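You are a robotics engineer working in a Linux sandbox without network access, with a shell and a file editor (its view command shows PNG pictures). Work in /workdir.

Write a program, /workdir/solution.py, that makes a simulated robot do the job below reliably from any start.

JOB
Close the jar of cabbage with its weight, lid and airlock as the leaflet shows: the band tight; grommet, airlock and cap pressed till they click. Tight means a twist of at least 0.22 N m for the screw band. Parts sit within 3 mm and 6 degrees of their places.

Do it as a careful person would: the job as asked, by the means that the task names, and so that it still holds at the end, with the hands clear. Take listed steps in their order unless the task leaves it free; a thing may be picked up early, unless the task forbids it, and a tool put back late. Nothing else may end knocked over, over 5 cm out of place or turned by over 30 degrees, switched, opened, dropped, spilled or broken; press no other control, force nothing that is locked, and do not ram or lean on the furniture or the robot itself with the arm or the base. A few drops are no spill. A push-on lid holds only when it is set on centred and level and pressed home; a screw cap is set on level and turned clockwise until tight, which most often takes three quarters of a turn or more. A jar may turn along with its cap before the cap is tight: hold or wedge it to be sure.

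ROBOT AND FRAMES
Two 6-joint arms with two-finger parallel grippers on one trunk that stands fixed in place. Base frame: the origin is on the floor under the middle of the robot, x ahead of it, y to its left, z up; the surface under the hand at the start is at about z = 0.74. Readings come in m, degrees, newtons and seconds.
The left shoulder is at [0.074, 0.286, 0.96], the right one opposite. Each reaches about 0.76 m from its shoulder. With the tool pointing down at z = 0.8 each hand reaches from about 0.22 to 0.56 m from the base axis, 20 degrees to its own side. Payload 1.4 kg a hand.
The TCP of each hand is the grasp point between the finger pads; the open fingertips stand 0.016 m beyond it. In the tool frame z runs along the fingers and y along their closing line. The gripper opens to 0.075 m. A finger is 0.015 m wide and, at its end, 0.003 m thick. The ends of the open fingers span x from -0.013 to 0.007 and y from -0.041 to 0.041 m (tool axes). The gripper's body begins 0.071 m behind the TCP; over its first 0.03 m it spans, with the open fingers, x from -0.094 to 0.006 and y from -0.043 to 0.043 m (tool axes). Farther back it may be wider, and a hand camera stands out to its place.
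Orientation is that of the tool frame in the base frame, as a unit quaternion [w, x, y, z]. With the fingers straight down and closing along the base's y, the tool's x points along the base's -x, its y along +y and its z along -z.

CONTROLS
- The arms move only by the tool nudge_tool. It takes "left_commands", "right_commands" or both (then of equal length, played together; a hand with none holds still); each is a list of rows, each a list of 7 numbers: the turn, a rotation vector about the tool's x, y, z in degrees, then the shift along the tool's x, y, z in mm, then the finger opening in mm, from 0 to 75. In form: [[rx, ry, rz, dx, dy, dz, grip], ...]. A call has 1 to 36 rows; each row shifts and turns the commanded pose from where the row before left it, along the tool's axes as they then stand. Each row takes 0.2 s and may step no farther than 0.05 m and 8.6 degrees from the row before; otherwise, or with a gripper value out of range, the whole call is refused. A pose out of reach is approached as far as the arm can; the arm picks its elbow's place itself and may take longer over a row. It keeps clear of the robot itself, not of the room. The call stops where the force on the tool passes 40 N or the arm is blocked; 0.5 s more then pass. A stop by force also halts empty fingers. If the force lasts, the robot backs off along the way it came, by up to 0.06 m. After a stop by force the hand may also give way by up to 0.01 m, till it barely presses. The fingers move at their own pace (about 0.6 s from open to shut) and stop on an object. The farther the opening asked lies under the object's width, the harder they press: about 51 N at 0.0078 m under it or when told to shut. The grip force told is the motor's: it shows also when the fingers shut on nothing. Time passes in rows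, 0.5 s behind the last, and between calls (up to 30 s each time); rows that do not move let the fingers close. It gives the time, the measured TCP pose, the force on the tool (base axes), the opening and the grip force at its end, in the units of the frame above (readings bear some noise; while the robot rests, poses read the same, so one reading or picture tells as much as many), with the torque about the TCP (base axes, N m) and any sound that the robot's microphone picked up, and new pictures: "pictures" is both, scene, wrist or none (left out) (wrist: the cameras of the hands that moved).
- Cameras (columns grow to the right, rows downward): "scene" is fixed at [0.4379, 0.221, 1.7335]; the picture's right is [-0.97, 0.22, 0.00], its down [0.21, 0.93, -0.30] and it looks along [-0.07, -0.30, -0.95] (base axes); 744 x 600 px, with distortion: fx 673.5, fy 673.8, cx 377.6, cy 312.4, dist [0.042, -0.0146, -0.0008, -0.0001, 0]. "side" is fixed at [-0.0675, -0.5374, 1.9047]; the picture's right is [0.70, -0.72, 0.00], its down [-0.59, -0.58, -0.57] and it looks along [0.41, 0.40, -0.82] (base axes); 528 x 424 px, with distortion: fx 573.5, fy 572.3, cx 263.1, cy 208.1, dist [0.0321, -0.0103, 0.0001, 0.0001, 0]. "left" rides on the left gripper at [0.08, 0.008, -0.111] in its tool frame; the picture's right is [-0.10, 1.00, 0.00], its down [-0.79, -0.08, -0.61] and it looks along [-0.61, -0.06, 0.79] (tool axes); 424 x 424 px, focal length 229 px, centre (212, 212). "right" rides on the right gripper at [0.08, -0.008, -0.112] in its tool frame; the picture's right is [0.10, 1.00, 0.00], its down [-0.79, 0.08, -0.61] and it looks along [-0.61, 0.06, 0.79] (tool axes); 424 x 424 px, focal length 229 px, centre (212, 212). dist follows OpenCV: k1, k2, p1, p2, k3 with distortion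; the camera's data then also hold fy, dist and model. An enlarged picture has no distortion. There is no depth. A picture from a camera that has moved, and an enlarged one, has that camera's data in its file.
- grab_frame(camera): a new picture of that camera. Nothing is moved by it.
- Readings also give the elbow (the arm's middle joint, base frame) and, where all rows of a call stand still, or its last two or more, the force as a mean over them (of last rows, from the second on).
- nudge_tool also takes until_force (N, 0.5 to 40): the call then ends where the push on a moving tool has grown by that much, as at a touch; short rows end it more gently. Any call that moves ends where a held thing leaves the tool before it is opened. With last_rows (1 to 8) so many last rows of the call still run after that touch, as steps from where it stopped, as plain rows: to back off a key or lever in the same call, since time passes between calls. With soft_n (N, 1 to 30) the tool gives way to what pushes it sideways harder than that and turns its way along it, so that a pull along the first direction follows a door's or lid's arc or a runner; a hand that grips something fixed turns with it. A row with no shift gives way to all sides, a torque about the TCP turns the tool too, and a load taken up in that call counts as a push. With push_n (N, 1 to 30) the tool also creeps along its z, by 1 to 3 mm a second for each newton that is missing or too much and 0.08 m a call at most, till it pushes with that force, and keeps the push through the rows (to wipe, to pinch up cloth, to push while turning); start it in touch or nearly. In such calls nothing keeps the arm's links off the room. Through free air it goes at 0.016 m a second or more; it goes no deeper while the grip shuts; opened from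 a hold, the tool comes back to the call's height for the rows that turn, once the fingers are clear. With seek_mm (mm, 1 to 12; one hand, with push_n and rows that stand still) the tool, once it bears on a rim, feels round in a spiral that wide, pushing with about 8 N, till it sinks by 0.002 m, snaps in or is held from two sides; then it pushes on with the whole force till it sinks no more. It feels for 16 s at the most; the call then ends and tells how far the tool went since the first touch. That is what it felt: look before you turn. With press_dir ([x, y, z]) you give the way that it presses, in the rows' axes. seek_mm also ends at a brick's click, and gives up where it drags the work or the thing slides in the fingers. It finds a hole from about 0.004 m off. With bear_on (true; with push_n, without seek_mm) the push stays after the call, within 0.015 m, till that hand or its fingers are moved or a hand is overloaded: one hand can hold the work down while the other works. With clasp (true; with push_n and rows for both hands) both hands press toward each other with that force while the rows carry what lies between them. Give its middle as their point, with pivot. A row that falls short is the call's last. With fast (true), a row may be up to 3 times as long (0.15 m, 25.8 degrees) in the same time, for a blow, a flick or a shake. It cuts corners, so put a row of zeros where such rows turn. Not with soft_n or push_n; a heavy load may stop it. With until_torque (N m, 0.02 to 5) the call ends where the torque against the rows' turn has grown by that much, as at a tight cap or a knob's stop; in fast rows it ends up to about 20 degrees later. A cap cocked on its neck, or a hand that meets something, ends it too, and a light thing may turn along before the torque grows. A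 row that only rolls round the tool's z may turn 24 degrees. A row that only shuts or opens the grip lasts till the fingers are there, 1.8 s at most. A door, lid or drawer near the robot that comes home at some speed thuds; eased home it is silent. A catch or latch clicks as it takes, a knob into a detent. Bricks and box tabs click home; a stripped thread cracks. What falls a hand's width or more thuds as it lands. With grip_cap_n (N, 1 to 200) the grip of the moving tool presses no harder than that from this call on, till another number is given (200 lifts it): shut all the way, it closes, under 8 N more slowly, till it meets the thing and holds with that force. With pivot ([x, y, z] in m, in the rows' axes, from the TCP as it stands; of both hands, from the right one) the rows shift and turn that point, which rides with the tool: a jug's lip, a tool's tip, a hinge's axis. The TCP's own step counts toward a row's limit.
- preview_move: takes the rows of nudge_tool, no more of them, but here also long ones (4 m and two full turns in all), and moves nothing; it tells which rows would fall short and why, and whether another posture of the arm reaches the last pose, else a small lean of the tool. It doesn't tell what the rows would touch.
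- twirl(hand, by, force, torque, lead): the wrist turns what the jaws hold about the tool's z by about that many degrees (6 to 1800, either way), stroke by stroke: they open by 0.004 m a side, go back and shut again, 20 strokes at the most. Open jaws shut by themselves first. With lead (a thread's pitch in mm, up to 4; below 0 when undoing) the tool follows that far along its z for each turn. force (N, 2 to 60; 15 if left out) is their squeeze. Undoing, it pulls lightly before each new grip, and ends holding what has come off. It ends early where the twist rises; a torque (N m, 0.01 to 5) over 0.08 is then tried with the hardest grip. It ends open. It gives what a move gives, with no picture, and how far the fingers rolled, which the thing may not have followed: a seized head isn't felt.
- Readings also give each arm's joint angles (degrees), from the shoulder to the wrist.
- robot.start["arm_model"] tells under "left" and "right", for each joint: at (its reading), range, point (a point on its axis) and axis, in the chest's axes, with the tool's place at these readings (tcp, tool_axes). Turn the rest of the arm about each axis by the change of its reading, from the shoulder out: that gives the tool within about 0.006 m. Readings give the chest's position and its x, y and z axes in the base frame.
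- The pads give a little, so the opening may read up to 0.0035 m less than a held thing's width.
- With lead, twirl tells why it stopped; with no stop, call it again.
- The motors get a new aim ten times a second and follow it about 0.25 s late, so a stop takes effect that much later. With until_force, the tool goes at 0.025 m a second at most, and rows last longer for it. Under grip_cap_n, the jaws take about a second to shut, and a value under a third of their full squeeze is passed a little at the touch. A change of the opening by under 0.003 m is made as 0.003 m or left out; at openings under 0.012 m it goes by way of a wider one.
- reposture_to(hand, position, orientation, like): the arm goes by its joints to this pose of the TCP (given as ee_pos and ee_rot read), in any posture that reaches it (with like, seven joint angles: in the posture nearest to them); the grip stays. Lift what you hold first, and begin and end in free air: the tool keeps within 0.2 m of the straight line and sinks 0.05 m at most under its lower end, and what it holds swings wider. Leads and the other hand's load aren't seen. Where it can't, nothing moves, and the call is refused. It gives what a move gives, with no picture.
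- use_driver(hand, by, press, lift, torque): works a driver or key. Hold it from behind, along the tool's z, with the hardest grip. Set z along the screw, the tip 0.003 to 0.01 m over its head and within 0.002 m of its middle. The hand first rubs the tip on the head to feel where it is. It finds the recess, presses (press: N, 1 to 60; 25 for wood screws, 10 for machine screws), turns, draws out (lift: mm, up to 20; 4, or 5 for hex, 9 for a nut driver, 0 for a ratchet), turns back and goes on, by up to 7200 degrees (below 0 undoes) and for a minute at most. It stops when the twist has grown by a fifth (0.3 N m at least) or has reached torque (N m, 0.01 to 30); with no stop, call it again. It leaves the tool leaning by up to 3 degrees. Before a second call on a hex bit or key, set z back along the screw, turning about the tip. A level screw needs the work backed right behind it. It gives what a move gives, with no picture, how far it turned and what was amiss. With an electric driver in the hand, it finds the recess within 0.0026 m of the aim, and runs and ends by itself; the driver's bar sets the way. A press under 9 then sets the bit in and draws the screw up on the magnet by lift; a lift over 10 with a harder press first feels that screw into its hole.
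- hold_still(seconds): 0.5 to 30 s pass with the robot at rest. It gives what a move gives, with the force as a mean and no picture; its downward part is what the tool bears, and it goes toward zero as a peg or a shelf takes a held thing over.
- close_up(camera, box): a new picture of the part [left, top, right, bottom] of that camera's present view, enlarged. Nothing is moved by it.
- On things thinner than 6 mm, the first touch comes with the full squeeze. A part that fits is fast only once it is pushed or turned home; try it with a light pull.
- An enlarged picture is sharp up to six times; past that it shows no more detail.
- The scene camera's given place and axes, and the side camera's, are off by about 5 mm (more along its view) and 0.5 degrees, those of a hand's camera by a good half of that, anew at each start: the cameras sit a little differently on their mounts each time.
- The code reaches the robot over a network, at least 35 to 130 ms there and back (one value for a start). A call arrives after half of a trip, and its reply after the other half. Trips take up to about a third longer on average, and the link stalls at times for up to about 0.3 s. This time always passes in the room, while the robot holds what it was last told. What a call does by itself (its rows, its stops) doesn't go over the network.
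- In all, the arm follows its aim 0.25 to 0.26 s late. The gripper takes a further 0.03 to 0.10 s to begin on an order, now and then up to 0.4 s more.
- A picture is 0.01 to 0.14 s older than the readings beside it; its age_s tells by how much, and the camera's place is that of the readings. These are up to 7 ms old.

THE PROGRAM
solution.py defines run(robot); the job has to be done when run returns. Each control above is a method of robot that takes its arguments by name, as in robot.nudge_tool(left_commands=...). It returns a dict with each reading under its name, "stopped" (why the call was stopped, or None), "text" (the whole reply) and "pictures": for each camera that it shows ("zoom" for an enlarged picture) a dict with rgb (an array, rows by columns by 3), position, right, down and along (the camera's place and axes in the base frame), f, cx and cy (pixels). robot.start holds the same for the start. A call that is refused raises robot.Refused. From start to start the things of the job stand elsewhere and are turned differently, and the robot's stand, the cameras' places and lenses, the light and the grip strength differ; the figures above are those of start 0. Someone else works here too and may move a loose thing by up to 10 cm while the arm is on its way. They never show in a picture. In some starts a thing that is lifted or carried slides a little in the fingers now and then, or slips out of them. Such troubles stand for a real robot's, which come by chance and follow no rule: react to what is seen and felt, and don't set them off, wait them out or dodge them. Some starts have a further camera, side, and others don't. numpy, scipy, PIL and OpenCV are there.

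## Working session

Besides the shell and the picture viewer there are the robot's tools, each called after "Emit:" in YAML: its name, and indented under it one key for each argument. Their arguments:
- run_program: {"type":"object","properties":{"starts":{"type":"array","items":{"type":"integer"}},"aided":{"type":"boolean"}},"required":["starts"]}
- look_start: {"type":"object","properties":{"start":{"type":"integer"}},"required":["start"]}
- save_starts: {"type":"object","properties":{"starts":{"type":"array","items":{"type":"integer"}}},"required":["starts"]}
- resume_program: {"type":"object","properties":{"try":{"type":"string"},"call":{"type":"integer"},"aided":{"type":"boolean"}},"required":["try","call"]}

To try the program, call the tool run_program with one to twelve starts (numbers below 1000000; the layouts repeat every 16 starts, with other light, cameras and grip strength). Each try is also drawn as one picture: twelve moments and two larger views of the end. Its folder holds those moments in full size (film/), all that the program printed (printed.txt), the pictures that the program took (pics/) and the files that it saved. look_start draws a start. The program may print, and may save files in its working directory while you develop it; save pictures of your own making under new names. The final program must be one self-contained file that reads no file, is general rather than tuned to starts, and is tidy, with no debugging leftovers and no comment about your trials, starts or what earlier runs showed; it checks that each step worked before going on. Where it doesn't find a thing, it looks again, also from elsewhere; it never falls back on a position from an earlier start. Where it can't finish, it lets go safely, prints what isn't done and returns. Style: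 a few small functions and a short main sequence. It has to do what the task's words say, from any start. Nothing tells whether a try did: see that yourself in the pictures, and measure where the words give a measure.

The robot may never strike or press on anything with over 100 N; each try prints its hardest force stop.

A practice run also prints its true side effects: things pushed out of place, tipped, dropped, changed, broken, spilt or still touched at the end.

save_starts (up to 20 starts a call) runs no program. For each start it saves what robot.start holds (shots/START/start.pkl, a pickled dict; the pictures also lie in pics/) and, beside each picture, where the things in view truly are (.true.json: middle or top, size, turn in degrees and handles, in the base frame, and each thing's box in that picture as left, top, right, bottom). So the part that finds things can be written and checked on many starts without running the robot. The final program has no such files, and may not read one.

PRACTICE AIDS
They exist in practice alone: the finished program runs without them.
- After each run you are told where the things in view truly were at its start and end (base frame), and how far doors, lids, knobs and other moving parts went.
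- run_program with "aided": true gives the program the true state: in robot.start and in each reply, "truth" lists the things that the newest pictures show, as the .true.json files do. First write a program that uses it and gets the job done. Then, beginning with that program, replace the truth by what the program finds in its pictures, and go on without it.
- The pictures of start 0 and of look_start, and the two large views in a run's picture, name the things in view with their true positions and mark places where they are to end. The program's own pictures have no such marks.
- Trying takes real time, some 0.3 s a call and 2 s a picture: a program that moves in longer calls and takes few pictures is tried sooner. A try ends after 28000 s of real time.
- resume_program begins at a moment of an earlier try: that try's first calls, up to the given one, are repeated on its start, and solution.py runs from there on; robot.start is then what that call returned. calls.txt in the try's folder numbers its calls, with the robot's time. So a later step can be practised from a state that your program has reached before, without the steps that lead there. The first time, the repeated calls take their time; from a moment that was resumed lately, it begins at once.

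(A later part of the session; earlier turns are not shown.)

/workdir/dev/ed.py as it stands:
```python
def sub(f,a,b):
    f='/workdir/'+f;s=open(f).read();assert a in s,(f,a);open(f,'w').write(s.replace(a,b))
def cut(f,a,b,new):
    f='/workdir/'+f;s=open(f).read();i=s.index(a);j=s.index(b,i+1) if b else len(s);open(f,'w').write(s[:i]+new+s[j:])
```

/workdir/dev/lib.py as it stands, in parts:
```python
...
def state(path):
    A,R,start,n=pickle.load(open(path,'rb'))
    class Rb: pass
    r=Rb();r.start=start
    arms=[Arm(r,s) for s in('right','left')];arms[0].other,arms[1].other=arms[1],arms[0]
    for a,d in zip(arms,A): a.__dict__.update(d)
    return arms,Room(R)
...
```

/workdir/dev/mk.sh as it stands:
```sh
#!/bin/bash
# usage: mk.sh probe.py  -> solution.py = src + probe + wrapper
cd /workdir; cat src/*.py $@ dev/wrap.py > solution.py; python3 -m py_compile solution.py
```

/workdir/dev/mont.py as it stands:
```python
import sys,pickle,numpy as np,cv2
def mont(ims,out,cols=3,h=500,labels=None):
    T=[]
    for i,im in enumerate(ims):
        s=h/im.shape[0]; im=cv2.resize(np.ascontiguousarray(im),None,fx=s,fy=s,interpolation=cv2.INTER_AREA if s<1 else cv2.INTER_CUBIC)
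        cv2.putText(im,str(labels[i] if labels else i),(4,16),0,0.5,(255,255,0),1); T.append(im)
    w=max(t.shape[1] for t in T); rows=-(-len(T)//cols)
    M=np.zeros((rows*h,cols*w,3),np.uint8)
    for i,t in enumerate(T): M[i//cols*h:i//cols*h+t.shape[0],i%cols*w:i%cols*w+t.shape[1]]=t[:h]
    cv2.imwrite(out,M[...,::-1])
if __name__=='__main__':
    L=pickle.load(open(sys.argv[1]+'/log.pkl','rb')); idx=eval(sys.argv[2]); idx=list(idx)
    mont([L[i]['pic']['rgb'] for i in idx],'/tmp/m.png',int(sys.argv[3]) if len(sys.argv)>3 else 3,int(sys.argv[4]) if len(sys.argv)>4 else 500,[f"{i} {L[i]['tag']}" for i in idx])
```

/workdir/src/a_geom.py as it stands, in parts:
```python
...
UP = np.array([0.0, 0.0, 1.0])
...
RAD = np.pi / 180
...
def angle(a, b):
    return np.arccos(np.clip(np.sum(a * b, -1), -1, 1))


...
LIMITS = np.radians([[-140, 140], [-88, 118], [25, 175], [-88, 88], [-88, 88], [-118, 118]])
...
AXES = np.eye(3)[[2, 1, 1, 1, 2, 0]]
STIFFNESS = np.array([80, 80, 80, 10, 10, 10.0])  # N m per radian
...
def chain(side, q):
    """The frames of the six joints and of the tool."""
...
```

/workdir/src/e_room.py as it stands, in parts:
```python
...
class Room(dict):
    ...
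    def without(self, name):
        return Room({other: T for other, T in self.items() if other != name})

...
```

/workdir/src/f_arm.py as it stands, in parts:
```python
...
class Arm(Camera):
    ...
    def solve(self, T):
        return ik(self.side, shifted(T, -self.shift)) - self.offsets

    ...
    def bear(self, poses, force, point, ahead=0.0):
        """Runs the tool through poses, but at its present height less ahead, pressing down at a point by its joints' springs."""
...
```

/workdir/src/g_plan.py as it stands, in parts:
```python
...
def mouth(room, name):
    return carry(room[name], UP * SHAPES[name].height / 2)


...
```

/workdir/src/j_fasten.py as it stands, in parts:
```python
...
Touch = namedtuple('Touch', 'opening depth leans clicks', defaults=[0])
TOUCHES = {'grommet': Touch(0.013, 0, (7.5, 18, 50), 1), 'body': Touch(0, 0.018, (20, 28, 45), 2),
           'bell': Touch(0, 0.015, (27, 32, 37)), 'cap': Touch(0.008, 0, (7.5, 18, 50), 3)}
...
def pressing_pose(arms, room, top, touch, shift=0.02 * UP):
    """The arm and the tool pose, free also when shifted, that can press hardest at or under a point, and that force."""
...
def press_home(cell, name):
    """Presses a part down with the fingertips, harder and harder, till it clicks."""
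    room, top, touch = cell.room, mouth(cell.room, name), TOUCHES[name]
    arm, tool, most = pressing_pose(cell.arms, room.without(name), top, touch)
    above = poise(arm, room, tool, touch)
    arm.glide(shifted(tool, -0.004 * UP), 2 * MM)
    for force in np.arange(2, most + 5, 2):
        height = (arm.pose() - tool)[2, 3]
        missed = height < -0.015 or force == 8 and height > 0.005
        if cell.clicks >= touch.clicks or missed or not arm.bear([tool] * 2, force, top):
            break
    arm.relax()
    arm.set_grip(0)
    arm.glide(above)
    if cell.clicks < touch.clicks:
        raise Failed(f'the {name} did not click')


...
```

Emit:
resume_program:
  try: "041_start108"
  call: 549
  aided: true

```text
start 108: the program ran to its end; ended at 1099 s after 137 calls; force stops 0; side effects: none; picture: runs/045_start108/film.png
truly, at the start (base frame, m): fermenting jar middle [0.438, -0.021, 0.821], turned -21.0 degrees; clay weight middle [0.487, 0.098, 0.768], turned 41.0 degrees; sealing ring middle [0.567, 0.173, 0.762], turned -41.0 degrees; pierced lid middle [0.415, 0.177, 0.766], turned -109.0 degrees; float bell middle [0.538, -0.185, 0.774], turned -157.0 degrees; screw band middle [0.473, 0.289, 0.764], turned -15.0 degrees; rubber grommet middle [0.397, -0.156, 0.748], turned 71.0 degrees; airlock body middle [0.6, -0.325, 0.757], turned 48.0 degrees; airlock cap middle [0.45, -0.21, 0.764], turned 83.0 degrees; airlock board middle [0.48, -0.21, 0.749], turned -90.0 degrees; lid board middle [0.493, 0.177, 0.749], turned -118.0 degrees
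truly, at the end (base frame, m): fermenting jar middle [0.437, -0.019, 0.821], turned -32.0 degrees; clay weight middle [0.438, -0.019, 0.888], turned 18.0 degrees; sealing ring middle [0.437, -0.019, 0.901], turned -88.0 degrees; pierced lid middle [0.438, -0.019, 0.909], turned -131.0 degrees; float bell middle [0.538, -0.185, 0.774], turned -157.0 degrees; screw band middle [0.437, -0.019, 0.9], turned 61.0 degrees; rubber grommet middle [0.438, -0.019, 0.918], turned 108.0 degrees; airlock body middle [0.438, -0.019, 0.949], turned 55.0 degrees; airlock cap middle [0.45, -0.21, 0.764], turned 83.0 degrees
truly, parts that move: pizza box right back ear turns from 90 (shut) to 0 (open) degrees: 0 at the start, 0 to 0 on the way, 0 at the end
```

```bash
cd /workdir; grep -v -E 'register|  measure| jar ' runs/045_start108/out.txt | cut -c1-150; grep press_home runs/045_start108/bear.txt | cut -c1-130;  echo "041_start109 body body" > dev/resume.txt
```

```text
===== body 549 cpu 1
  [558] recognise body 2 sh 0.74 ev 3.2 riv 0.8 t90 [ 0.62 -0.32]
  [558] located body [ 166.1 -303.8  -19.5] t90 TRUE [ 163. -306.  -20.] t90
  [558] plan right lean 102 w 34.0 [-7.63  5.54  0.31] value 0.95 (array([ 0.34, -0.16,  0.76]), array([1., 0., 0.]))
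  [561] aim body 0.67 [ 163.4 -305.3  -20.9] t90 TRUE [ 163. -306.  -20.] t90
  [573] took body width 33.1 11.6
  [589] lowered, left 2.2 [ 0.6  1.6  2.9  0.5 -0.3  0.5]
  [598] recognise body 2 sh 0.67 ev 2.6 riv 0.7 t90 [ 0.34 -0.16]
  [598] located body [-111.5 -141.6  -19.7] t90 TRUE [-113. -142.  -20.] t90
  [598] plan right lean 72 w 34.0 [-7.63  0.   26.38] value 1.81 None
  [601] aim body 0.67 [-112.8 -141.8  -17.9] t91 TRUE [-113. -142.  -20.] t90
  [612] took body width 32.8 13.2
  [640] lowered, left -0.1 [ 0.1  0.7  1.4 -0.2  0.5  0.1]
  [644] INSPECT body [0.  4.7 0.2] TRUE [  1.   0. 174.] t0
  [644] pressing right lean 28 most 33
  [670]  snap
  [671]  pop
  [673]  snap
  [682] INSPECT body [0.1 3.1 1.1] TRUE [  1.   0. 172.] t0
calls 686 cpu 54
660 press_home 2.0 True [-3.2 -1.4  1.2 -0.3  0.6  0.3] [-1.5, -1.2, -1.3] [0.0, 0.0, 0.04] 0.0 
661 press_home 4.0 True [-4.9 -3.2 -0.4 -0.8  1.1  0.2] [0.5, -0.6, 1.9] [0.0, 0.02, -0.02] 0.0 
662 press_home 6.0 True [-4.2 -2.8 -1.1 -0.8  1.   0.1] [0.4, 0.5, 4.5] [-0.01, 0.03, 0.02] 0.0 
663 press_home 8.0 True [-4.  -3.2 -2.1 -1.   1.   0. ] [-1.0, 0.2, 6.7] [-0.04, 0.03, -0.04] 0.0 
664 press_home 10.0 True [-3.9 -3.7 -2.4 -1.   1.   0. ] [0.2, 0.3, 8.1] [-0.02, 0.03, 0.0] 0.0 
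665 press_home 12.0 True [-3.9 -4.1 -3.2 -1.   1.   0. ] [0.4, 0.2, 10.0] [-0.04, 0.07, 0.03] 0.0 
666 press_home 14.0 True [-4.8 -4.2 -3.7 -1.1  1.1  0. ] [-1.6, -0.6, 10.5] [-0.03, 0.02, -0.06] 0.0 
667 press_home 16.0 True [-4.8 -3.7 -4.2 -1.1  0.9  0.1] [-0.3, 0.2, 16.1] [-0.02, 0.06, 0.02] 0.0 
668 press_home 18.0 True [-5.1 -4.  -4.8 -1.2  1.   0. ] [-0.9, -0.2, 16.4] [-0.02, 0.05, -0.01] 0.0 
669 press_home 20.0 True [-5.5 -4.6 -5.6 -1.2  1.3  0.1] [-0.3, -0.5, 17.2] [0.04, 0.0, 0.0] 0.0 
670 press_home 22.0 True [-5.8 -5.7 -7.8 -1.4  1.5 -0. ] [0.2, -0.1, 21.3] [-0.27, 0.16, -0.04] 0.0 snap
```

Emit:
resume_program:
  try: "041_start109"
  call: 651
  aided: true

```text
start 109: the program ran to its end; ended at 1250 s after 125 calls; force stops 0; side effects: none; picture: runs/046_start109/film.png
truly, at the start (base frame, m): fermenting jar middle [0.568, -0.128, 0.821], turned -14.0 degrees; clay weight middle [0.61, 0.068, 0.768], turned 160.0 degrees; sealing ring middle [0.54, 0.175, 0.762], turned 158.0 degrees; pierced lid middle [0.468, 0.041, 0.766], turned 166.0 degrees; float bell middle [0.562, -0.24, 0.774], turned 83.0 degrees; screw band middle [0.438, 0.148, 0.768], turned 118.0 degrees; rubber grommet middle [0.497, -0.274, 0.758], turned -88.0 degrees; airlock body middle [0.593, -0.445, 0.757], turned -167.0 degrees; airlock cap middle [0.512, -0.328, 0.764], turned -137.0 degrees; airlock board middle [0.534, -0.309, 0.749], turned -88.0 degrees; lid board middle [0.517, 0.087, 0.749], turned -71.0 degrees
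truly, at the end (base frame, m): fermenting jar middle [0.57, -0.127, 0.821], turned -25.0 degrees; clay weight middle [0.569, -0.128, 0.888], turned 137.0 degrees; sealing ring middle [0.569, -0.127, 0.901], turned 118.0 degrees; pierced lid middle [0.569, -0.127, 0.909], turned 143.0 degrees; float bell middle [0.56, -0.24, 0.774], turned 83.0 degrees; screw band middle [0.57, -0.127, 0.9], turned -103.0 degrees; rubber grommet middle [0.569, -0.127, 0.918], turned -62.0 degrees; airlock body middle [0.569, -0.127, 0.949], turned -48.0 degrees; airlock cap middle [0.511, -0.328, 0.764], turned -137.0 degrees
truly, parts that move: pizza box right side turns from 90 (shut) to 0 (open) degrees: 0 at the start, 0 to 0 on the way, 0 at the end
```

```bash
cd /workdir; grep -v -E 'register|  measure| jar ' runs/046_start109/out.txt | tail -7| cut -c1-150; grep press_home runs/046_start109/bear.txt | cut -c1-130; cat dev/calls.py; python3 dev/calls.py 045_start108 120 126 | cut -c1-260
```

```text
  [677] took body width 32.9 13.0
  [715] lowered, left 0.0 [-0.9  0.2  2.  -0.6  1.2 -0.1]
  [719] INSPECT body [0.7 4.8 0.5] TRUE [  0.   0. 174.] t0
  [719] pressing right lean 35 most 18
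  [761]  snap
  [773] INSPECT body [0.  3.1 0.2] TRUE [ -1.   0. 172.] t0
calls 776 cpu 31
751 press_home 2.0 True [-2.2 -1.   1.3 -0.1  0.3 -0.1] [-1.0, -0.8, -0.2] [-0.02, 0.0, -0.01] 0.0 
752 press_home 4.0 True [-3.2 -1.2  0.3 -0.1  0.6 -0.1] [0.3, 0.1, 3.0] [-0.02, 0.02, -0.01] 0.0 
753 press_home 6.0 True [-3.8 -0.9 -0.4 -0.3  0.9  0. ] [-0.5, -0.6, 3.1] [0.02, -0.04, 0.01] 0.0 
754 press_home 8.0 True [-3.9 -1.  -1.3 -0.3  0.9  0. ] [0.2, 0.6, 6.1] [-0.02, 0.0, -0.03] 0.0 
755 press_home 10.0 True [-4.5 -0.7 -2.2 -0.3  0.9  0. ] [-1.0, -0.8, 7.8] [0.0, -0.02, 0.0] 0.0 
756 press_home 12.0 True [-4.7 -0.8 -2.9 -0.5  0.9  0.1] [-0.9, -0.4, 9.4] [0.04, 0.02, -0.03] 0.0 
757 press_home 14.0 True [-5.  -1.5 -3.8 -0.4  1.1  0. ] [-0.3, 0.0, 12.4] [-0.01, 0.0, 0.0] 0.0 
758 press_home 16.0 True [-5.6 -2.  -4.8 -0.5  1.3 -0. ] [0.7, -0.7, 15.7] [-0.02, -0.01, -0.04] 0.0 
759 press_home 18.0 True [-6.1 -1.6 -5.8 -0.5  1.3  0.1] [-0.2, -0.7, 17.4] [0.01, -0.04, 0.01] 0.0 
760 press_home 20.0 True [-6.  -1.4 -7.1 -0.6  1.5 -0. ] [-1.5, -0.9, 19.1] [0.0, -0.03, -0.01] 0.0 
761 press_home 22.0 True [-7.3 -2.1 -9.8 -0.6  1.6 -0. ] [0.2, 0.1, 22.2] [-0.02, 0.22, -0.01] 0.0 snap
import sys;sys.path.insert(0,'/workdir/dev')
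import pickle,numpy as np
run,a,b=sys.argv[1],int(sys.argv[2]),int(sys.argv[3])
f=open(f'/workdir/runs/{run}/log.pkl','rb');i=0
while i<=b:
    try: n,kw,r=pickle.load(f)
    except Exception: break
    if i>=a:
        side=next((s for s in('left','right') if s+'_commands' in kw),None)
        if side:
            rows=np.array(kw[side+'_commands'])
            print(i,side[0],len(rows),'rot',rows[:,:3].sum(0).round(1),'sh',rows[:,3:6].sum(0).round(1),'g',round(rows[-1,6],1),kw.get('grip_cap_n',''),'|',np.round(np.array(r[side+'_ee_pos'])*1000,1),'w',round(r[side+'_width']*1000,1),r[side+'_grip_force'],r[side+'_force'],(r['stopped'] or '')[:70],r.get('heard') or '')
        else: print(i,n,kw)
    i+=1
120 r 2 rot [-0.9  1.3  0.5] sh [6.  2.1 6. ] g 0.0  | [433.3 -18.7 986.9] w 0.0 0.0 [-0.3, -0.5, 17.2]  
121 r 2 rot [-0.9  1.3  0.5] sh [6.  2.1 6. ] g 0.0  | [433.  -19.8 984.6] w 0.0 0.1 [0.2, -0.1, 21.3]  snap
122 r 10 rot [  8.8 -12.5  -5.3] sh [-57.9 -17.3 -61.4] g 0.0  | [434.3 -17.6 991.7] w 0.0 0.0 [1.3, 1.7, 1.6]  pop
123 r 1 rot [-0.  0.  0.] sh [0. 0. 0.] g 0.0  | [434.2 -17.6 991.5] w 0.0 0.4 [1.0, 0.3, 1.2]  
124 r 6 rot [ 1.2 -1.5 -0.7] sh [-27.6  -6.5 -37.5] g 0.0  | [ 437.6  -15.6 1040.1] w 0.0 0.0 [-2.6, -1.0, -1.0]  snap
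125 r 36 rot [ 68.2   5.9 130.5] sh [ 426.1 -498.3 -274.9] g 0.0  | [ 175.5 -565.3 1091.9] w 0.0 0.0 [-0.2, -0.5, 0.0]  
126 r 6 rot [ 8.2 -0.6 15.4] sh [ 24.9 -57.8  -8.9] g 0.0  | [ 111.6 -560.9 1089.4] w 0.0 0.0 [0.4, -1.4, 0.0]  
```

```bash
cd /workdir; rm dev/resume.txt; python3 - <<'E'
import glob,re,collections
D=collections.defaultdict(list)
for d in sorted(glob.glob('runs/03[123]_start*')+glob.glob('runs/041_start*')):
    txt=open(d+'/out.txt').read();marks=[(int(m[2]),m[1]) for m in re.finditer(r'===== (\w+) (\d+)',txt)]
    try: ls=open(d+'/bear.txt').readlines()
    except: continue
    for l in ls:
        if 'press_home' in l and 'snap' in l:
            n=int(l.split()[0]);p=[k for a,k in marks if a<=n][-1];D[p].append(int(float(l.split()[2])))
for k,v in D.items(): print(k,sorted(v))
E
python3 - <<'E'
exec(open('/workdir/dev/lib.py').read())
arms,room=state('/workdir/runs/041_start109/state_bell.pkl')
top=mouth(room,'body')
for touch in (TOUCHES['body'],Touch(0,0.018,(10,28,60),2)):
  arm,tool,most=pressing_pose(arms,room.without('body'),top,touch);q=arm.solve(tool)
  levers=[np.cross(F[:3,:3]@axis,top-arm.shift-F[:3,3])[2] for F,axis in zip(chain(arm.side,q+arm.offsets),AXES)]
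  print(arm.side,most,angle(-tool[:3,2],UP)/RAD,q/RAD,-np.array(levers)/STIFFNESS*most/RAD,LIMITS.T/RAD,STIFFNESS)
E
```

```text
grommet [12, 12, 12, 12, 14, 14, 14, 14, 16, 16, 16, 18, 18, 18, 18, 20, 20, 20, 20, 20, 22, 22, 22, 24, 24, 28]
body [16, 16, 16, 18, 18, 18, 18, 18, 18, 18, 18, 18, 18, 18, 18, 20, 20, 20, 20, 20, 20, 22, 22]
cap [12, 12, 14, 14, 14, 14, 14, 14, 16, 16, 16, 16, 16, 16, 18, 18, 20, 20, 20, 22]
right 18.053816415754195 34.999999999999986 [17.85 37.4  57.79 48.63  6.27 -7.36] [-0.    6.64  4.55 10.6  -1.17  0.  ] [[-140.  -88.   25.  -88.  -88. -118.]
 [ 140.  118.  175.   88.   88.  118.]] [80. 80. 80. 10. 10. 10.]
right 23.01389280589929 50.00000000000001 [ 29.13  41.45  54.98  53.82 -44.29  55.41] [-0.    8.34  5.44 10.52 10.6  -0.  ] [[-140.  -88.   25.  -88.  -88. -118.]
 [ 140.  118.  175.   88.   88.  118.]] [80. 80. 80. 10. 10. 10.]
```

```bash
cd /workdir; python3 - <<'E'
exec(open('/workdir/dev/ed.py').read())
sub('src/j_fasten.py',"np.arange(2, most + 5, 2)","np.arange(2, min(1.5 * most, 37), 2)")
E
dev/mk.sh; cp -r src bak/src_047; cat dev/sum.sh
```

```text
#!/bin/bash
# usage: sum.sh 032  -> one summary per run
for d in /workdir/runs/$1_start*; do echo "## $(basename $d): $(grep -v '^  \[' $d/out.txt | sed -e 's/===== \([a-z]*\) \([0-9]*\) cpu.*/[\1 \2]/' | cut -c1-160 | tr '\n' ' ')"; grep -E 'STOPPED|thud|crack' $d/out.txt | cut -c1-150 | head -8; done
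```

Emit:
run_program:
  starts: [111,112,113,114,115,116,117,118,119,120,121,122]
  aided: true

```text
start 111: the program ran to its end; ended at 1654 s after 1048 calls; force stops 0; side effects: none; picture: runs/047_start111/film.png
truly, at the start (base frame, m): fermenting jar middle [0.426, -0.081, 0.821], turned -82.0 degrees; clay weight middle [0.476, 0.055, 0.761], turned 19.0 degrees; sealing ring middle [0.44, 0.172, 0.762], turned -78.0 degrees; pierced lid middle [0.347, 0.063, 0.766], turned 138.0 degrees; float bell middle [0.263, -0.205, 0.756], turned -144.0 degrees; screw band middle [0.31, 0.21, 0.761], turned -141.0 degrees; rubber grommet middle [0.312, -0.229, 0.758], turned -82.0 degrees; airlock body middle [0.394, -0.29, 0.781], turned -82.0 degrees; airlock cap middle [0.331, -0.284, 0.764], turned -29.0 degrees; airlock board middle [0.353, -0.26, 0.749], turned -82.0 degrees; lid board middle [0.42, 0.146, 0.749], turned -78.0 degrees
truly, at the end (base frame, m): fermenting jar middle [0.39, -0.093, 0.821], turned -90.0 degrees; clay weight middle [0.39, -0.093, 0.888], turned -71.0 degrees; sealing ring middle [0.39, -0.093, 0.901], turned -119.0 degrees; pierced lid middle [0.39, -0.093, 0.909], turned 105.0 degrees; float bell middle [0.39, -0.095, 0.955], turned -150.0 degrees; screw band middle [0.39, -0.093, 0.9], turned -65.0 degrees; rubber grommet middle [0.39, -0.093, 0.918], turned -71.0 degrees; airlock body middle [0.39, -0.093, 0.949], turned -56.0 degrees; airlock cap middle [0.39, -0.093, 0.984], turned 7.0 degrees

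start 112: the program ran to its end; ended at 1760 s after 988 calls; force stops 0; side effects: none; picture: runs/047_start112/film.png
truly, at the start (base frame, m): fermenting jar middle [0.416, -0.057, 0.821], turned -108.0 degrees; clay weight middle [0.484, 0.08, 0.768], turned -101.0 degrees; sealing ring middle [0.527, 0.19, 0.762], turned 180.0 degrees; pierced lid middle [0.34, 0.094, 0.761], turned 22.0 degrees; float bell middle [0.511, -0.32, 0.756], turned -43.0 degrees; screw band middle [0.382, 0.229, 0.763], turned -133.0 degrees; rubber grommet middle [0.512, -0.262, 0.748], turned -57.0 degrees; airlock body middle [0.459, -0.157, 0.757], turned 87.0 degrees; airlock cap middle [0.352, -0.287, 0.758], turned -79.0 degrees; airlock board middle [0.43, -0.26, 0.749], turned -90.0 degrees; lid board middle [0.447, 0.134, 0.749], turned -101.0 degrees
truly, at the end (base frame, m): fermenting jar middle [0.416, -0.057, 0.821], turned -112.0 degrees; clay weight middle [0.417, -0.056, 0.888], turned -131.0 degrees; sealing ring middle [0.416, -0.056, 0.901], turned 142.0 degrees; pierced lid middle [0.417, -0.057, 0.909], turned -64.0 degrees; float bell middle [0.415, -0.059, 0.955], turned -3.0 degrees; screw band middle [0.416, -0.057, 0.9], turned 1.0 degrees; rubber grommet middle [0.417, -0.057, 0.918], turned -22.0 degrees; airlock body middle [0.417, -0.057, 0.949], turned -108.0 degrees; airlock cap middle [0.417, -0.057, 0.984], turned 5.0 degrees

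start 113: the program ran to its end; ended at 2639 s after 1576 calls; force stops 0; side effects: none; picture: runs/047_start113/film.png
truly, at the start (base frame, m): fermenting jar middle [0.504, -0.053, 0.821], turned 105.0 degrees; clay weight middle [0.495, 0.127, 0.768], turned 137.0 degrees; sealing ring middle [0.544, 0.21, 0.762], turned -87.0 degrees; pierced lid middle [0.394, 0.104, 0.753], turned 167.0 degrees; float bell middle [0.483, -0.145, 0.774], turned 42.0 degrees; screw band middle [0.437, 0.228, 0.768], turned -44.0 degrees; rubber grommet middle [0.389, -0.178, 0.75], turned -91.0 degrees; airlock body middle [0.571, -0.247, 0.757], turned 3.0 degrees; airlock cap middle [0.444, -0.246, 0.764], turned -90.0 degrees; airlock board middle [0.48, -0.21, 0.749], turned -90.0 degrees; lid board middle [0.5, 0.162, 0.749], turned -87.0 degrees
truly, at the end (base frame, m): fermenting jar middle [0.504, -0.052, 0.821], turned 97.0 degrees; clay weight middle [0.504, -0.053, 0.888], turned 117.0 degrees; sealing ring middle [0.504, -0.052, 0.901], turned -136.0 degrees; pierced lid middle [0.505, -0.052, 0.909], turned 123.0 degrees; float bell middle [0.504, -0.055, 0.955], turned 42.0 degrees; screw band middle [0.504, -0.052, 0.9], turned 99.0 degrees; rubber grommet middle [0.505, -0.052, 0.918], turned 86.0 degrees; airlock body middle [0.505, -0.052, 0.949], turned 127.0 degrees; airlock cap middle [0.505, -0.052, 0.984], turned -66.0 degrees

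start 114: the program ran to its end; ended at 1809 s after 1143 calls; force stops 0; side effects: none; picture: runs/047_start114/film.png
truly, at the start (base frame, m): fermenting jar middle [0.453, -0.108, 0.821], turned -89.0 degrees; clay weight middle [0.51, 0.065, 0.768], turned -31.0 degrees; sealing ring middle [0.483, 0.199, 0.762], turned -89.0 degrees; pierced lid middle [0.411, 0.071, 0.766], turned 32.0 degrees; float bell middle [0.423, -0.174, 0.751], turned 180.0 degrees; screw band middle [0.376, 0.155, 0.768], turned 89.0 degrees; rubber grommet middle [0.349, -0.221, 0.748], turned 137.0 degrees; airlock body middle [0.505, -0.376, 0.757], turned -99.0 degrees; airlock cap middle [0.367, -0.327, 0.757], turned 32.0 degrees; airlock board middle [0.43, -0.26, 0.749], turned -90.0 degrees; lid board middle [0.438, 0.152, 0.749], turned -89.0 degrees
truly, at the end (base frame, m): fermenting jar middle [0.452, -0.107, 0.821], turned -97.0 degrees; clay weight middle [0.451, -0.106, 0.888], turned -65.0 degrees; sealing ring middle [0.452, -0.107, 0.901], turned -130.0 degrees; pierced lid middle [0.452, -0.107, 0.909], turned -2.0 degrees; float bell middle [0.451, -0.106, 0.955], turned 148.0 degrees; screw band middle [0.452, -0.107, 0.9], turned -133.0 degrees; rubber grommet middle [0.452, -0.107, 0.918], turned 166.0 degrees; airlock body middle [0.452, -0.107, 0.949], turned -135.0 degrees; airlock cap middle [0.452, -0.107, 0.984], turned 178.0 degrees
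truly, parts that move: pizza box right front ear turns from 90 (shut) to 0 (open) degrees: -0 at the start, -0 to -0 on the way, -0 at the end; pizza box right side turns from 90 (shut) to 0 (open) degrees: 0 at the start, 0 to 0 on the way, 0 at the end

start 115: the program ran to its end; ended at 2663 s after 1757 calls; force stops 0; side effects: none; picture: runs/047_start115/film.png
truly, at the start (base frame, m): fermenting jar middle [0.417, -0.059, 0.821], turned 156.0 degrees; clay weight middle [0.401, 0.055, 0.768], turned -164.0 degrees; sealing ring middle [0.425, 0.173, 0.762], turned -88.0 degrees; pierced lid middle [0.336, 0.078, 0.766], turned -88.0 degrees; float bell middle [0.511, -0.255, 0.756], turned -114.0 degrees; screw band middle [0.309, 0.223, 0.762], turned 56.0 degrees; rubber grommet middle [0.412, -0.177, 0.748], turned 91.0 degrees; airlock body middle [0.535, -0.396, 0.757], turned 15.0 degrees; airlock cap middle [0.355, -0.312, 0.759], turned -153.0 degrees; airlock board middle [0.43, -0.26, 0.749], turned -90.0 degrees; lid board middle [0.381, 0.126, 0.749], turned -88.0 degrees
truly, at the end (base frame, m): fermenting jar middle [0.417, -0.061, 0.821], turned 147.0 degrees; clay weight middle [0.418, -0.062, 0.888], turned 173.0 degrees; sealing ring middle [0.416, -0.061, 0.901], turned -129.0 degrees; pierced lid middle [0.417, -0.062, 0.909], turned -110.0 degrees; float bell middle [0.415, -0.064, 0.957], turned -114.0 degrees; screw band middle [0.417, -0.061, 0.9], turned 114.0 degrees; rubber grommet middle [0.417, -0.062, 0.919], turned 38.0 degrees; airlock body middle [0.417, -0.062, 0.951], turned 134.0 degrees; airlock cap middle [0.417, -0.062, 0.985], turned -133.0 degrees

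start 116: the program ran to its end; ended at 1735 s after 1091 calls; force stops 0; side effects: none; picture: runs/047_start116/film.png
truly, at the start (base frame, m): fermenting jar middle [0.478, -0.079, 0.821], turned -3.0 degrees; clay weight middle [0.532, 0.103, 0.768], turned -52.0 degrees; sealing ring middle [0.512, 0.196, 0.762], turned 101.0 degrees; pierced lid middle [0.454, 0.036, 0.766], turned -65.0 degrees; float bell middle [0.512, -0.275, 0.774], turned -86.0 degrees; screw band middle [0.413, 0.115, 0.768], turned 180.0 degrees; rubber grommet middle [0.412, -0.223, 0.758], turned -88.0 degrees; airlock body middle [0.411, -0.382, 0.757], turned -111.0 degrees; airlock cap middle [0.332, -0.278, 0.746], turned -163.0 degrees; airlock board middle [0.449, -0.257, 0.749], turned -88.0 degrees; lid board middle [0.49, 0.128, 0.749], turned -72.0 degrees
truly, at the end (base frame, m): fermenting jar middle [0.479, -0.079, 0.821], turned -13.0 degrees; clay weight middle [0.479, -0.08, 0.888], turned -73.0 degrees; sealing ring middle [0.479, -0.079, 0.901], turned 78.0 degrees; pierced lid middle [0.479, -0.078, 0.909], turned -93.0 degrees; float bell middle [0.48, -0.078, 0.955], turned -61.0 degrees; screw band middle [0.479, -0.079, 0.9], turned -55.0 degrees; rubber grommet middle [0.479, -0.078, 0.918], turned -77.0 degrees; airlock body middle [0.479, -0.078, 0.949], turned -161.0 degrees; airlock cap middle [0.479, -0.078, 0.984], turned 90.0 degrees
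truly, parts that move: pizza box right side turns from 90 (shut) to 0 (open) degrees: 0 at the start, 0 to 0 on the way, 0 at the end; pizza box right back ear turns from 90 (shut) to 0 (open) degrees: 0 at the start, 0 to 0 on the way, 0 at the end

start 117: the program ran to its end; ended at 1318 s after 849 calls; force stops 0; side effects: none; picture: runs/047_start117/film.png
truly, at the start (base frame, m): fermenting jar middle [0.402, -0.076, 0.821], turned -90.0 degrees; clay weight middle [0.439, 0.07, 0.768], turned -146.0 degrees; sealing ring middle [0.495, 0.211, 0.759], turned 119.0 degrees; pierced lid middle [0.351, 0.115, 0.766], turned -9.0 degrees; float bell middle [0.417, -0.177, 0.756], turned -102.0 degrees; screw band middle [0.388, 0.182, 0.768], turned -101.0 degrees; rubber grommet middle [0.376, -0.223, 0.758], turned -92.0 degrees; airlock body middle [0.318, -0.214, 0.757], turned -171.0 degrees; airlock cap middle [0.38, -0.336, 0.759], turned 109.0 degrees; airlock board middle [0.411, -0.26, 0.749], turned -92.0 degrees; lid board middle [0.425, 0.128, 0.749], turned -101.0 degrees
truly, at the end (base frame, m): fermenting jar middle [0.401, -0.077, 0.821], turned -104.0 degrees; clay weight middle [0.4, -0.079, 0.888], turned -171.0 degrees; sealing ring middle [0.401, -0.078, 0.901], turned 2.0 degrees; pierced lid middle [0.401, -0.077, 0.909], turned -49.0 degrees; float bell middle [0.401, -0.078, 0.955], turned -80.0 degrees; screw band middle [0.401, -0.077, 0.9], turned 32.0 degrees; rubber grommet middle [0.401, -0.077, 0.918], turned -71.0 degrees; airlock body middle [0.401, -0.077, 0.949], turned -158.0 degrees; airlock cap middle [0.401, -0.077, 0.984], turned -153.0 degrees

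start 118: the program ran to its end; ended at 1681 s after 1083 calls; force stops 0; side effects: none; picture: runs/047_start118/film.png
truly, at the start (base frame, m): fermenting jar middle [0.479, -0.064, 0.821], turned -13.0 degrees; clay weight middle [0.53, 0.143, 0.768], turned -139.0 degrees; sealing ring middle [0.531, 0.245, 0.762], turned -130.0 degrees; pierced lid middle [0.442, 0.045, 0.753], turned -100.0 degrees; float bell middle [0.318, -0.264, 0.751], turned -91.0 degrees; screw band middle [0.391, 0.146, 0.763], turned -151.0 degrees; rubber grommet middle [0.515, -0.238, 0.749], turned 107.0 degrees; airlock body middle [0.422, -0.399, 0.757], turned 7.0 degrees; airlock cap middle [0.415, -0.339, 0.758], turned 0.0 degrees; airlock board middle [0.43, -0.26, 0.749], turned -90.0 degrees; lid board middle [0.492, 0.162, 0.749], turned -82.0 degrees
truly, at the end (base frame, m): fermenting jar middle [0.481, -0.062, 0.821], turned -20.0 degrees; clay weight middle [0.479, -0.061, 0.888], turned -158.0 degrees; sealing ring middle [0.48, -0.062, 0.901], turned -171.0 degrees; pierced lid middle [0.48, -0.062, 0.909], turned -90.0 degrees; float bell middle [0.479, -0.064, 0.955], turned 44.0 degrees; screw band middle [0.481, -0.062, 0.9], turned -10.0 degrees; rubber grommet middle [0.48, -0.062, 0.918], turned 134.0 degrees; airlock body middle [0.48, -0.062, 0.949], turned -170.0 degrees; airlock cap middle [0.48, -0.062, 0.984], turned 84.0 degrees
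truly, parts that move: pizza box right side turns from 90 (shut) to 0 (open) degrees: 0 at the start, 0 to 0 on the way, 0 at the end; pizza box right front ear turns from 90 (shut) to 0 (open) degrees: -0 at the start, -0 to -0 on the way, -0 at the end; pizza box right back ear turns from 90 (shut) to 0 (open) degrees: 0 at the start, 0 to 0 on the way, 0 at the end

start 119: the program ran to its end; ended at 1596 s after 1081 calls; force stops 0; side effects: none; picture: runs/047_start119/film.png
truly, at the start (base frame, m): fermenting jar middle [0.401, 0.013, 0.821], turned -58.0 degrees; clay weight middle [0.476, 0.181, 0.768], turned 29.0 degrees; sealing ring middle [0.46, 0.324, 0.762], turned 63.0 degrees; pierced lid middle [0.342, 0.144, 0.753], turned 109.0 degrees; float bell middle [0.437, -0.055, 0.751], turned -174.0 degrees; screw band middle [0.307, 0.344, 0.761], turned -21.0 degrees; rubber grommet middle [0.271, -0.116, 0.748], turned 88.0 degrees; airlock body middle [0.492, -0.294, 0.757], turned 124.0 degrees; airlock cap middle [0.416, -0.144, 0.764], turned 63.0 degrees; airlock board middle [0.38, -0.16, 0.749], turned -90.0 degrees; lid board middle [0.402, 0.256, 0.749], turned -87.0 degrees
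truly, at the end (base frame, m): fermenting jar middle [0.402, 0.015, 0.821], turned -64.0 degrees; clay weight middle [0.402, 0.015, 0.888], turned -2.0 degrees; sealing ring middle [0.402, 0.015, 0.901], turned 12.0 degrees; pierced lid middle [0.402, 0.015, 0.909], turned 111.0 degrees; float bell middle [0.402, 0.017, 0.955], turned 125.0 degrees; screw band middle [0.402, 0.015, 0.9], turned 25.0 degrees; rubber grommet middle [0.402, 0.015, 0.918], turned -165.0 degrees; airlock body middle [0.402, 0.015, 0.949], turned 5.0 degrees; airlock cap middle [0.402, 0.015, 0.984], turned 86.0 degrees

start 120: the program ran to its end; ended at 1587 s after 944 calls; force stops 0; side effects: none; picture: runs/047_start120/film.png
truly, at the start (base frame, m): fermenting jar middle [0.528, -0.034, 0.821], turned -158.0 degrees; clay weight middle [0.62, 0.16, 0.761], turned -74.0 degrees; sealing ring middle [0.545, 0.216, 0.762], turned -118.0 degrees; pierced lid middle [0.446, 0.14, 0.766], turned 117.0 degrees; float bell middle [0.438, -0.164, 0.774], turned -83.0 degrees; screw band middle [0.52, 0.331, 0.763], turned 61.0 degrees; rubber grommet middle [0.404, -0.177, 0.758], turned -83.0 degrees; airlock body middle [0.581, -0.172, 0.757], turned 96.0 degrees; airlock cap middle [0.422, -0.265, 0.764], turned 84.0 degrees; airlock board middle [0.444, -0.209, 0.749], turned -83.0 degrees; lid board middle [0.504, 0.214, 0.749], turned -63.0 degrees
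truly, at the end (base frame, m): fermenting jar middle [0.527, -0.033, 0.821], turned -163.0 degrees; clay weight middle [0.528, -0.033, 0.888], turned -141.0 degrees; sealing ring middle [0.526, -0.033, 0.901], turned -146.0 degrees; pierced lid middle [0.526, -0.033, 0.909], turned 100.0 degrees; float bell middle [0.528, -0.034, 0.955], turned -142.0 degrees; screw band middle [0.527, -0.033, 0.9], turned 137.0 degrees; rubber grommet middle [0.526, -0.033, 0.918], turned -72.0 degrees; airlock body middle [0.526, -0.033, 0.949], turned 102.0 degrees; airlock cap middle [0.526, -0.033, 0.984], turned 107.0 degrees

start 121: the program ran to its end; ended at 1441 s after 955 calls; force stops 0; side effects: none; picture: runs/047_start121/film.png
truly, at the start (base frame, m): fermenting jar middle [0.407, -0.085, 0.821], turned 157.0 degrees; clay weight middle [0.447, 0.1, 0.768], turned 89.0 degrees; sealing ring middle [0.397, 0.184, 0.762], turned -112.0 degrees; pierced lid middle [0.298, 0.109, 0.766], turned -134.0 degrees; float bell middle [0.347, -0.3, 0.756], turned 10.0 degrees; screw band middle [0.272, 0.216, 0.761], turned -24.0 degrees; rubber grommet middle [0.362, -0.18, 0.748], turned 105.0 degrees; airlock body middle [0.543, -0.265, 0.757], turned 129.0 degrees; airlock cap middle [0.419, -0.305, 0.764], turned 151.0 degrees; airlock board middle [0.43, -0.26, 0.749], turned -90.0 degrees; lid board middle [0.376, 0.147, 0.749], turned -78.0 degrees; airlock leaflet middle [0.706, -0.204, 0.873], turned -80.0 degrees
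truly, at the end (base frame, m): fermenting jar middle [0.371, -0.106, 0.821], turned 146.0 degrees; clay weight middle [0.372, -0.106, 0.888], turned 21.0 degrees; sealing ring middle [0.371, -0.106, 0.901], turned -101.0 degrees; pierced lid middle [0.37, -0.106, 0.909], turned -168.0 degrees; float bell middle [0.37, -0.107, 0.955], turned 19.0 degrees; screw band middle [0.371, -0.106, 0.9], turned 56.0 degrees; rubber grommet middle [0.37, -0.106, 0.918], turned -159.0 degrees; airlock body middle [0.37, -0.106, 0.949], turned -139.0 degrees; airlock cap middle [0.37, -0.106, 0.984], turned -173.0 degrees

start 122: the program ran to its end; ended at 2257 s after 1269 calls; force stops 1, the hardest at 42 N; side effects: none; picture: runs/047_start122/film.png
truly, at the start (base frame, m): fermenting jar middle [0.491, 0.033, 0.821], turned 24.0 degrees; clay weight middle [0.485, 0.172, 0.768], turned -84.0 degrees; sealing ring middle [0.454, 0.286, 0.762], turned -164.0 degrees; pierced lid middle [0.393, 0.163, 0.766], turned -84.0 degrees; float bell middle [0.434, -0.144, 0.774], turned 45.0 degrees; screw band middle [0.384, 0.254, 0.768], turned -84.0 degrees; rubber grommet middle [0.394, -0.124, 0.758], turned -90.0 degrees; airlock body middle [0.493, -0.259, 0.757], turned -99.0 degrees; airlock cap middle [0.372, -0.19, 0.764], turned 33.0 degrees; airlock board middle [0.43, -0.16, 0.749], turned -90.0 degrees; lid board middle [0.434, 0.213, 0.749], turned -84.0 degrees
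truly, at the end (base frame, m): fermenting jar middle [0.492, 0.034, 0.821], turned 15.0 degrees; clay weight middle [0.491, 0.034, 0.888], turned -100.0 degrees; sealing ring middle [0.493, 0.034, 0.901], turned 162.0 degrees; pierced lid middle [0.493, 0.034, 0.909], turned -100.0 degrees; float bell middle [0.491, 0.031, 0.933], turned -166.0 degrees; screw band middle [0.492, 0.034, 0.9], turned 67.0 degrees; rubber grommet middle [0.317, 0.091, 0.757], turned -164.0 degrees; airlock body middle [0.308, 0.121, 0.757], turned 16.0 degrees; airlock cap middle [0.37, -0.187, 0.764], turned 33.0 degrees
```

```bash
cd /workdir; dev/sum.sh 047
```

```text
## 047_start111: [weight 46] [ring 212] [lid 307] [band 384] [grommet 621] [body 730] [bell 835] bell: the jar is not seen where it was [cap 922] the jar is closed calls 1048 cpu 264 
## 047_start112: [weight 46] [ring 151] [lid 222] [band 329] [grommet 535] [body 628] body: the body is not seen on the jar [bell 765] [cap 832] the jar is closed calls 988 cpu 303 
## 047_start113: [weight 60] [ring 139] ring: the fingers did not get the ring ring: the right arm was stopped: stopped in row 27 (right hand): the held thing left the tool; the commanded pose is now the measured one ring: the ring is not seen on the jar ring: the ring was not found [lid 394] [band 497] [grommet 704] [body 980] body: the right arm was stopped: stopped in row 6 (right hand): the held thing left the tool; the commanded pose is now the measured one body: the body is not seen on the jar [bell 1180] [cap 1444] the jar is closed calls 1576 cpu 499 
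  [198] STOPPED: stopped in row 27 (right hand): the held thing left the tool; the commanded pose is now the measured one 
  [756] STOPPED: stopped in row 1 (left hand): the held thing left the tool; the commanded pose is now the measured one 
  [1005] STOPPED: stopped in row 6 (right hand): the held thing left the tool; the commanded pose is now the measured one 
## 047_start114: [weight 46] weight: the weight is not where it was [ring 144] ring: the ring sits askew [lid 282] [band 363] [grommet 589] [body 687] [bell 861] [cap 1028] the jar is closed calls 1143 cpu 310 
## 047_start115: [weight 45] [ring 106] [lid 157] [band 219] [grommet 423] [body 529] [bell 625] [cap 1040] cap: the cap did not click cap: the cap did not click cap: the cap did not click cap: the cap did not click cap: the cap did not click cap: the cap did not click cap: the cap did not click cap: the cap did not click cap: the cap did not click cap: the cap did not click cap: the cap did not click the cap could not be put in place; not done: cap calls 1757 cpu 338 
  [1305] STOPPED: stopped in row 2 (right hand): the arm was blocked (hand on something outside); the commanded pose is now the measured one 
  [1362] STOPPED: stopped in row 2 (right hand): the arm was blocked (hand on something outside); the commanded pose is now the measured one 
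  [1414] STOPPED: stopped in row 1 (right hand): the arm was blocked (hand on something outside); the commanded pose is now the measured one 
  [1521] STOPPED: stopped in row 2 (right hand): the arm was blocked (hand on something outside); the commanded pose is now the measured one 
  [1576] STOPPED: stopped in row 2 (right hand): the arm was blocked (hand on something outside); the commanded pose is now the measured one 
  [1749] STOPPED: stopped in row 2 (right hand): the arm was blocked (hand on something outside); the commanded pose is now the measured one 
## 047_start116: [weight 52] [ring 149] [lid 205] [band 289] [grommet 531] [body 625] [bell 715] [cap 858] cap: the left arm was stopped: stopped in row 7 (left hand): the held thing left the tool; the commanded pose is now the measured one cap: the cap is not seen on the jar the jar is closed calls 1091 cpu 266 
  [913] STOPPED: stopped in row 7 (left hand): the held thing left the tool; the commanded pose is now the measured one 
## 047_start117: [weight 45] [ring 116] [lid 184] [band 249] [grommet 472] [body 578] [bell 686] [cap 742] the jar is closed calls 849 cpu 200 
## 047_start118: [weight 47] [ring 103] [lid 207] [band 284] [grommet 502] [body 658] [bell 820] [cap 962] the jar is closed calls 1083 cpu 288 
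## 047_start119: [weight 46] [ring 140] [lid 187] [band 262] [grommet 447] [body 617] [bell 827] [cap 953] the jar is closed calls 1081 cpu 282 
## 047_start120: [weight 40] [ring 101] [lid 149] [band 197] [grommet 438] [body 578] [bell 741] [cap 839] the jar is closed calls 944 cpu 253 
## 047_start121: [weight 49] [ring 127] ring: the ring is not seen in the fingers [lid 189] [band 254] [grommet 483] [body 595] [bell 691] bell: the jar is not seen where it was [cap 834] the jar is closed calls 955 cpu 242 
## 047_start122: [weight 43] [ring 105] [lid 161] [band 219] [grommet 447] [body 562] [bell 689] bell: the bell is not seen on the jar bell: the jar is not seen where it was bell: the left arm was stopped: stopped in row 2 (left hand): the force on the tool passed its limit at 42 N (the readings are from after the stop); the command bell: the bell sits askew bell: no fingertip gets there bell: no fingertip gets there bell: the bell is not seen on the jar bell: the bell was not found bell: no fingertip gets there bell: no fingertip gets there bell: no fingertip gets there bell: the bell is not seen on the jar bell: the bell was not found bell: no fingertip gets there the bell could not be put in place; not done: bell, cap calls 1269 cpu 362 
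  [859] STOPPED: stopped in row 2 (left hand): the force on the tool passed its limit at 42 N (the readings are from after the stop); the commanded po
```

```bash
cd /workdir; grep -E 'snap|pop|click|=====|INSPECT|pressing' runs/047_start115/out.txt | sed -n '/===== grommet/,$p' | head -48 | cut -c1-120; echo; sed -n '/===== bell/,$p' runs/047_start122/out.txt | grep -v ' jar 0' | head -50 | cut -c1-150
```

```text
===== grommet 423 cpu 97
  [491] INSPECT grommet [0.  9.4 0.1] TRUE [ -1.   0. 170.] t0
  [491] pressing right lean 18 most 34
  [517]  snap
  [529] INSPECT grommet [0.  8.1 0.4] TRUE [ -1.   0. 170.] t0
===== body 529 cpu 124
  [587] INSPECT body [0.1 4.8 0.2] TRUE [ -1.   0. 174.] t0
  [587] pressing right lean 28 most 34
  [613]  snap
  [625] INSPECT body [0.1 3.  0.6] TRUE [ -1.   0. 172.] t0
===== bell 625 cpu 152
  [695] INSPECT bell [ 2.2 26.6  2.3] TRUE [  1.  -2. 199.] t1
  [695] pressing right lean 32 most 10
  [753]  pop
  [761] INSPECT bell [ 2.4 27.9  3.1] TRUE [ -2.   2. 201.] t3
  [761] pressing left lean 32 most 10
  [827] INSPECT bell [ 2.6 27.9  2.2] TRUE [ -2.   2. 201.] t3
  [827] pressing left lean 32 most 10
  [883] INSPECT bell [ 2.6 28.   0.9] TRUE [ -2.   2. 201.] t0
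  [883] pressing left lean 32 most 10
  [955] INSPECT bell [ 2.5 27.9  0.6] TRUE [ -2.   2. 201.] t0
  [955] pressing left lean 32 most 10
  [1040] INSPECT bell [ 2.  27.7  0.4] TRUE [ -2.   1. 201.] t0
===== cap 1040 cpu 212
  [1149] INSPECT cap [ 0.1 67.5  0.5] TRUE [ -1.  -1. 240.] t0
  [1149] pressing right lean 18 most 34
  [1178]  snap
cap: the cap did not click
  [1203] INSPECT cap [ 0.1 66.   0.5] TRUE [ -1.  -1. 237.] t0
  [1203] pressing right lean 20 most 34
cap: the cap did not click
  [1254] INSPECT cap [ 0.2 66.   0.8] TRUE [  0.  -1. 237.] t0
  [1254] pressing right lean 25 most 34
cap: the cap did not click
  [1320] INSPECT cap [ 0.  66.   0.7] TRUE [  0.  -1. 239.] t0
  [1320] pressing right lean 23 most 34
cap: the cap did not click
  [1378] INSPECT cap [ 0.1 66.   0.7] TRUE [  0.   0. 239.] t0
  [1378] pressing right lean 30 most 34
cap: the cap did not click
  [1428] INSPECT cap [ 0.  66.   0.7] TRUE [  0.  -1. 239.] t0
  [1428] pressing right lean 35 most 34
cap: the cap did not click
  [1485] INSPECT cap [ 0.1 65.9  0.5] TRUE [ -1.   0. 237.] t0
  [1485] pressing right lean 23 most 34
cap: the cap did not click
  [1535] INSPECT cap [ 0.  66.   0.5] TRUE [  0.  -1. 239.] t0
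  [1535] pressing right lean 35 most 34

===== bell 689 cpu 165
  [698] recognise bell 2 sh 0.83 ev 3.7 riv 0.4 t0 [ 0.44 -0.16]
  [698] located bell [ -60.  -177.2   18.2] t0 TRUE [ -60. -175.   18.] t0
  [698] plan left lean 36 w 22.0 [-3.1   3.44 23.22] value 1.64 None
  [703] aim bell 0.9 [ -57.3 -180.7   15.5] t1 TRUE [ -60. -175.   18.] t0
  [716] took bell width 21.1 13.6
  [718] register left 0.72 [-6.2  3.6  4.1] elbow 56
  [720] register left 0.71 [0.  0.2 0.1] elbow 56
  [721] register right 0.76 [-3.7  2.8  1.4] elbow 90
  [721]   measure body [0.63, 0.74] moved [-0.1 -0.1  0.  -0.2 -0. ] at [  0.4   0.4 173.8] t0 TRUE [  1.   0. 172.] t0
  [721]   measure bell [0.69, 0.85] moved [-2.6  0.7  4.6  3.7 -1.4] at [-12.9   3.1 275.8] t4 TRUE [-13.   3. 273.] t0
  [731] register left 0.7 [0.7 0.5 0. ] elbow 60
  [732] register right 0.72 [-0.1  0.   0.1] elbow 90
  [732]   measure body [0.6, 0.68] moved [-0.   0.  -0.   0.1 -0.3] at [  0.4   0.4 173.8] t0 TRUE [  1.   0. 172.] t0
  [732]   measure bell [0.68, 0.86] moved [-0.1  0.   0.1  0.8 -0.2] at [  2.    0.9 251.9] t1 TRUE [  2.   1. 249.] t4
  [737] register left 0.7 [ 0.3  0.2 -0.7] elbow 61
  [738] register right 0.73 [-0.3 -0.1 -0.1] elbow 90
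  [738]   measure body [0.6, 0.67] moved [-0.   0.  -0.   0.2 -0.1] at [  0.3   0.4 173.8] t0 TRUE [  1.   0. 172.] t0
  [738]   measure bell [0.74, 0.82] moved [-0.  -0.   0.1 -1.6  1.1] at [  1.4   0.5 251.3] t2 TRUE [  2.   1. 249.] t5
  [744] register left 0.72 [ 0.4  0.4 -0.1] elbow 61
  [745] register right 0.73 [-0.1 -0.1  0.1] elbow 90
  [745]   measure body [0.59, 0.67] moved [-0.  0. -0. -0. -0.] at [  0.3   0.4 173.7] t0 TRUE [  1.   0. 172.] t0
  [745]   measure bell [0.71, 0.89] moved [ 0.   0.3  0.   0.7 -0.4] at [  1.2   1.4 252. ] t1 TRUE [  1.   1. 250.] t3
  [747] register left 0.72 [-0.8 -0.7  0.1] elbow 61
  [748] register right 0.74 [-0.1 -0.1  0.1] elbow 90
  [748]   measure body [0.62, 0.68] moved [-0.  -0.   0.  -0.   0.1] at [  0.3   0.4 173.8] t0 TRUE [  1.   0. 172.] t0
  [748]   measure bell [0.73, 0.81] moved [-0.1 -0.2  0.  -1.7  0.9] at [  0.1  -0.3 252. ] t2 TRUE [  0.   0. 250.] t3
  [757] register left 0.71 [0.8 1.3 0.5] elbow 61
  [758] register right 0.74 [-0.1  0.1 -0. ] elbow 90
  [758]   measure body [0.6, 0.68] moved [-0.  -0.  -0.   0.  -0.2] at [  0.3   0.4 173.7] t0 TRUE [  1.   0. 172.] t0
  [758]   measure bell [0.72, 0.85] moved [ 0.2  0.3 -0.1 -0.5  0.3] at [  1.9   2.3 252.4] t0 TRUE [  2.   2. 250.] t2
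  [762] register left 0.69 [0.5 0.3 0.1] elbow 61
  [763] register right 0.74 [0.1 0.1 0. ] elbow 90
  [763]   measure body [0.58, 0.68] moved [-0.  -0.  -0.  -0.1 -0.2] at [  0.3   0.4 173.7] t0 TRUE [  1.   0. 172.] t0
  [763]   measure bell [0.69, 0.86] moved [-0.2 -0.2  0.   2.1 -1.2] at [  1.2   0.7 252.6] t2 TRUE [  1.   1. 250.] t2
  [771] lowered, left 20.1 [ 0.6  0.8 20.7 -0.6 -0.2 -0.1]
  [781] register left 0.71 [-0.3 -0.2 -0.4] elbow 61
  [782] register right 0.74 [0.1 0.1 0.1] elbow 90
  [782]   measure body [0.6, 0.68] moved [-0.  -0.   0.  -0.1 -0.1] at [  0.3   0.4 173.7] t1 TRUE [  1.   0. 172.] t0
  [782]   measure bell [0.7, 0.84] moved [-0.2 -0.1 -0.  -0.8  1.4] at [  0.5  -0.4 252.1] t2 TRUE [  1.   0. 250.] t4
  [789] register left 0.71 [-0.6 -1.2 -0.3] elbow 62
  [790] register right 0.73 [-0.   0.1 -0. ] elbow 90
  [790]   measure body [0.61, 0.68] moved [-0.   0.   0.   0.1  0.2] at [  0.2   0.4 173.8] t0 TRUE [  1.   0. 172.] t0
  [790]   measure bell [0.72, 0.87] moved [ 0.   0.2  0.1 -0.3  0.4] at [ -0.1  -0.3 252. ] t1 TRUE [  0.   0. 250.] t3
  [801] lowered, left -0.7 [-2.8  0.8  0.  -0.3  0.5 -0. ]
  [803]  pop
  [804] register left 0.37 [ 0.5  1.7 -0. ] elbow 71
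  [805] register right 0.44 [ 0.  -0.7  0.4] elbow 90
  [805]   measure bell [0.23, 0.26] moved [-0.1  6.2 10.2 -9.6 -0.1] at [ -0.    6.5 211. ] t10 TRUE [-30.  19. 238.] t6
bell: the bell is not seen on the jar
```

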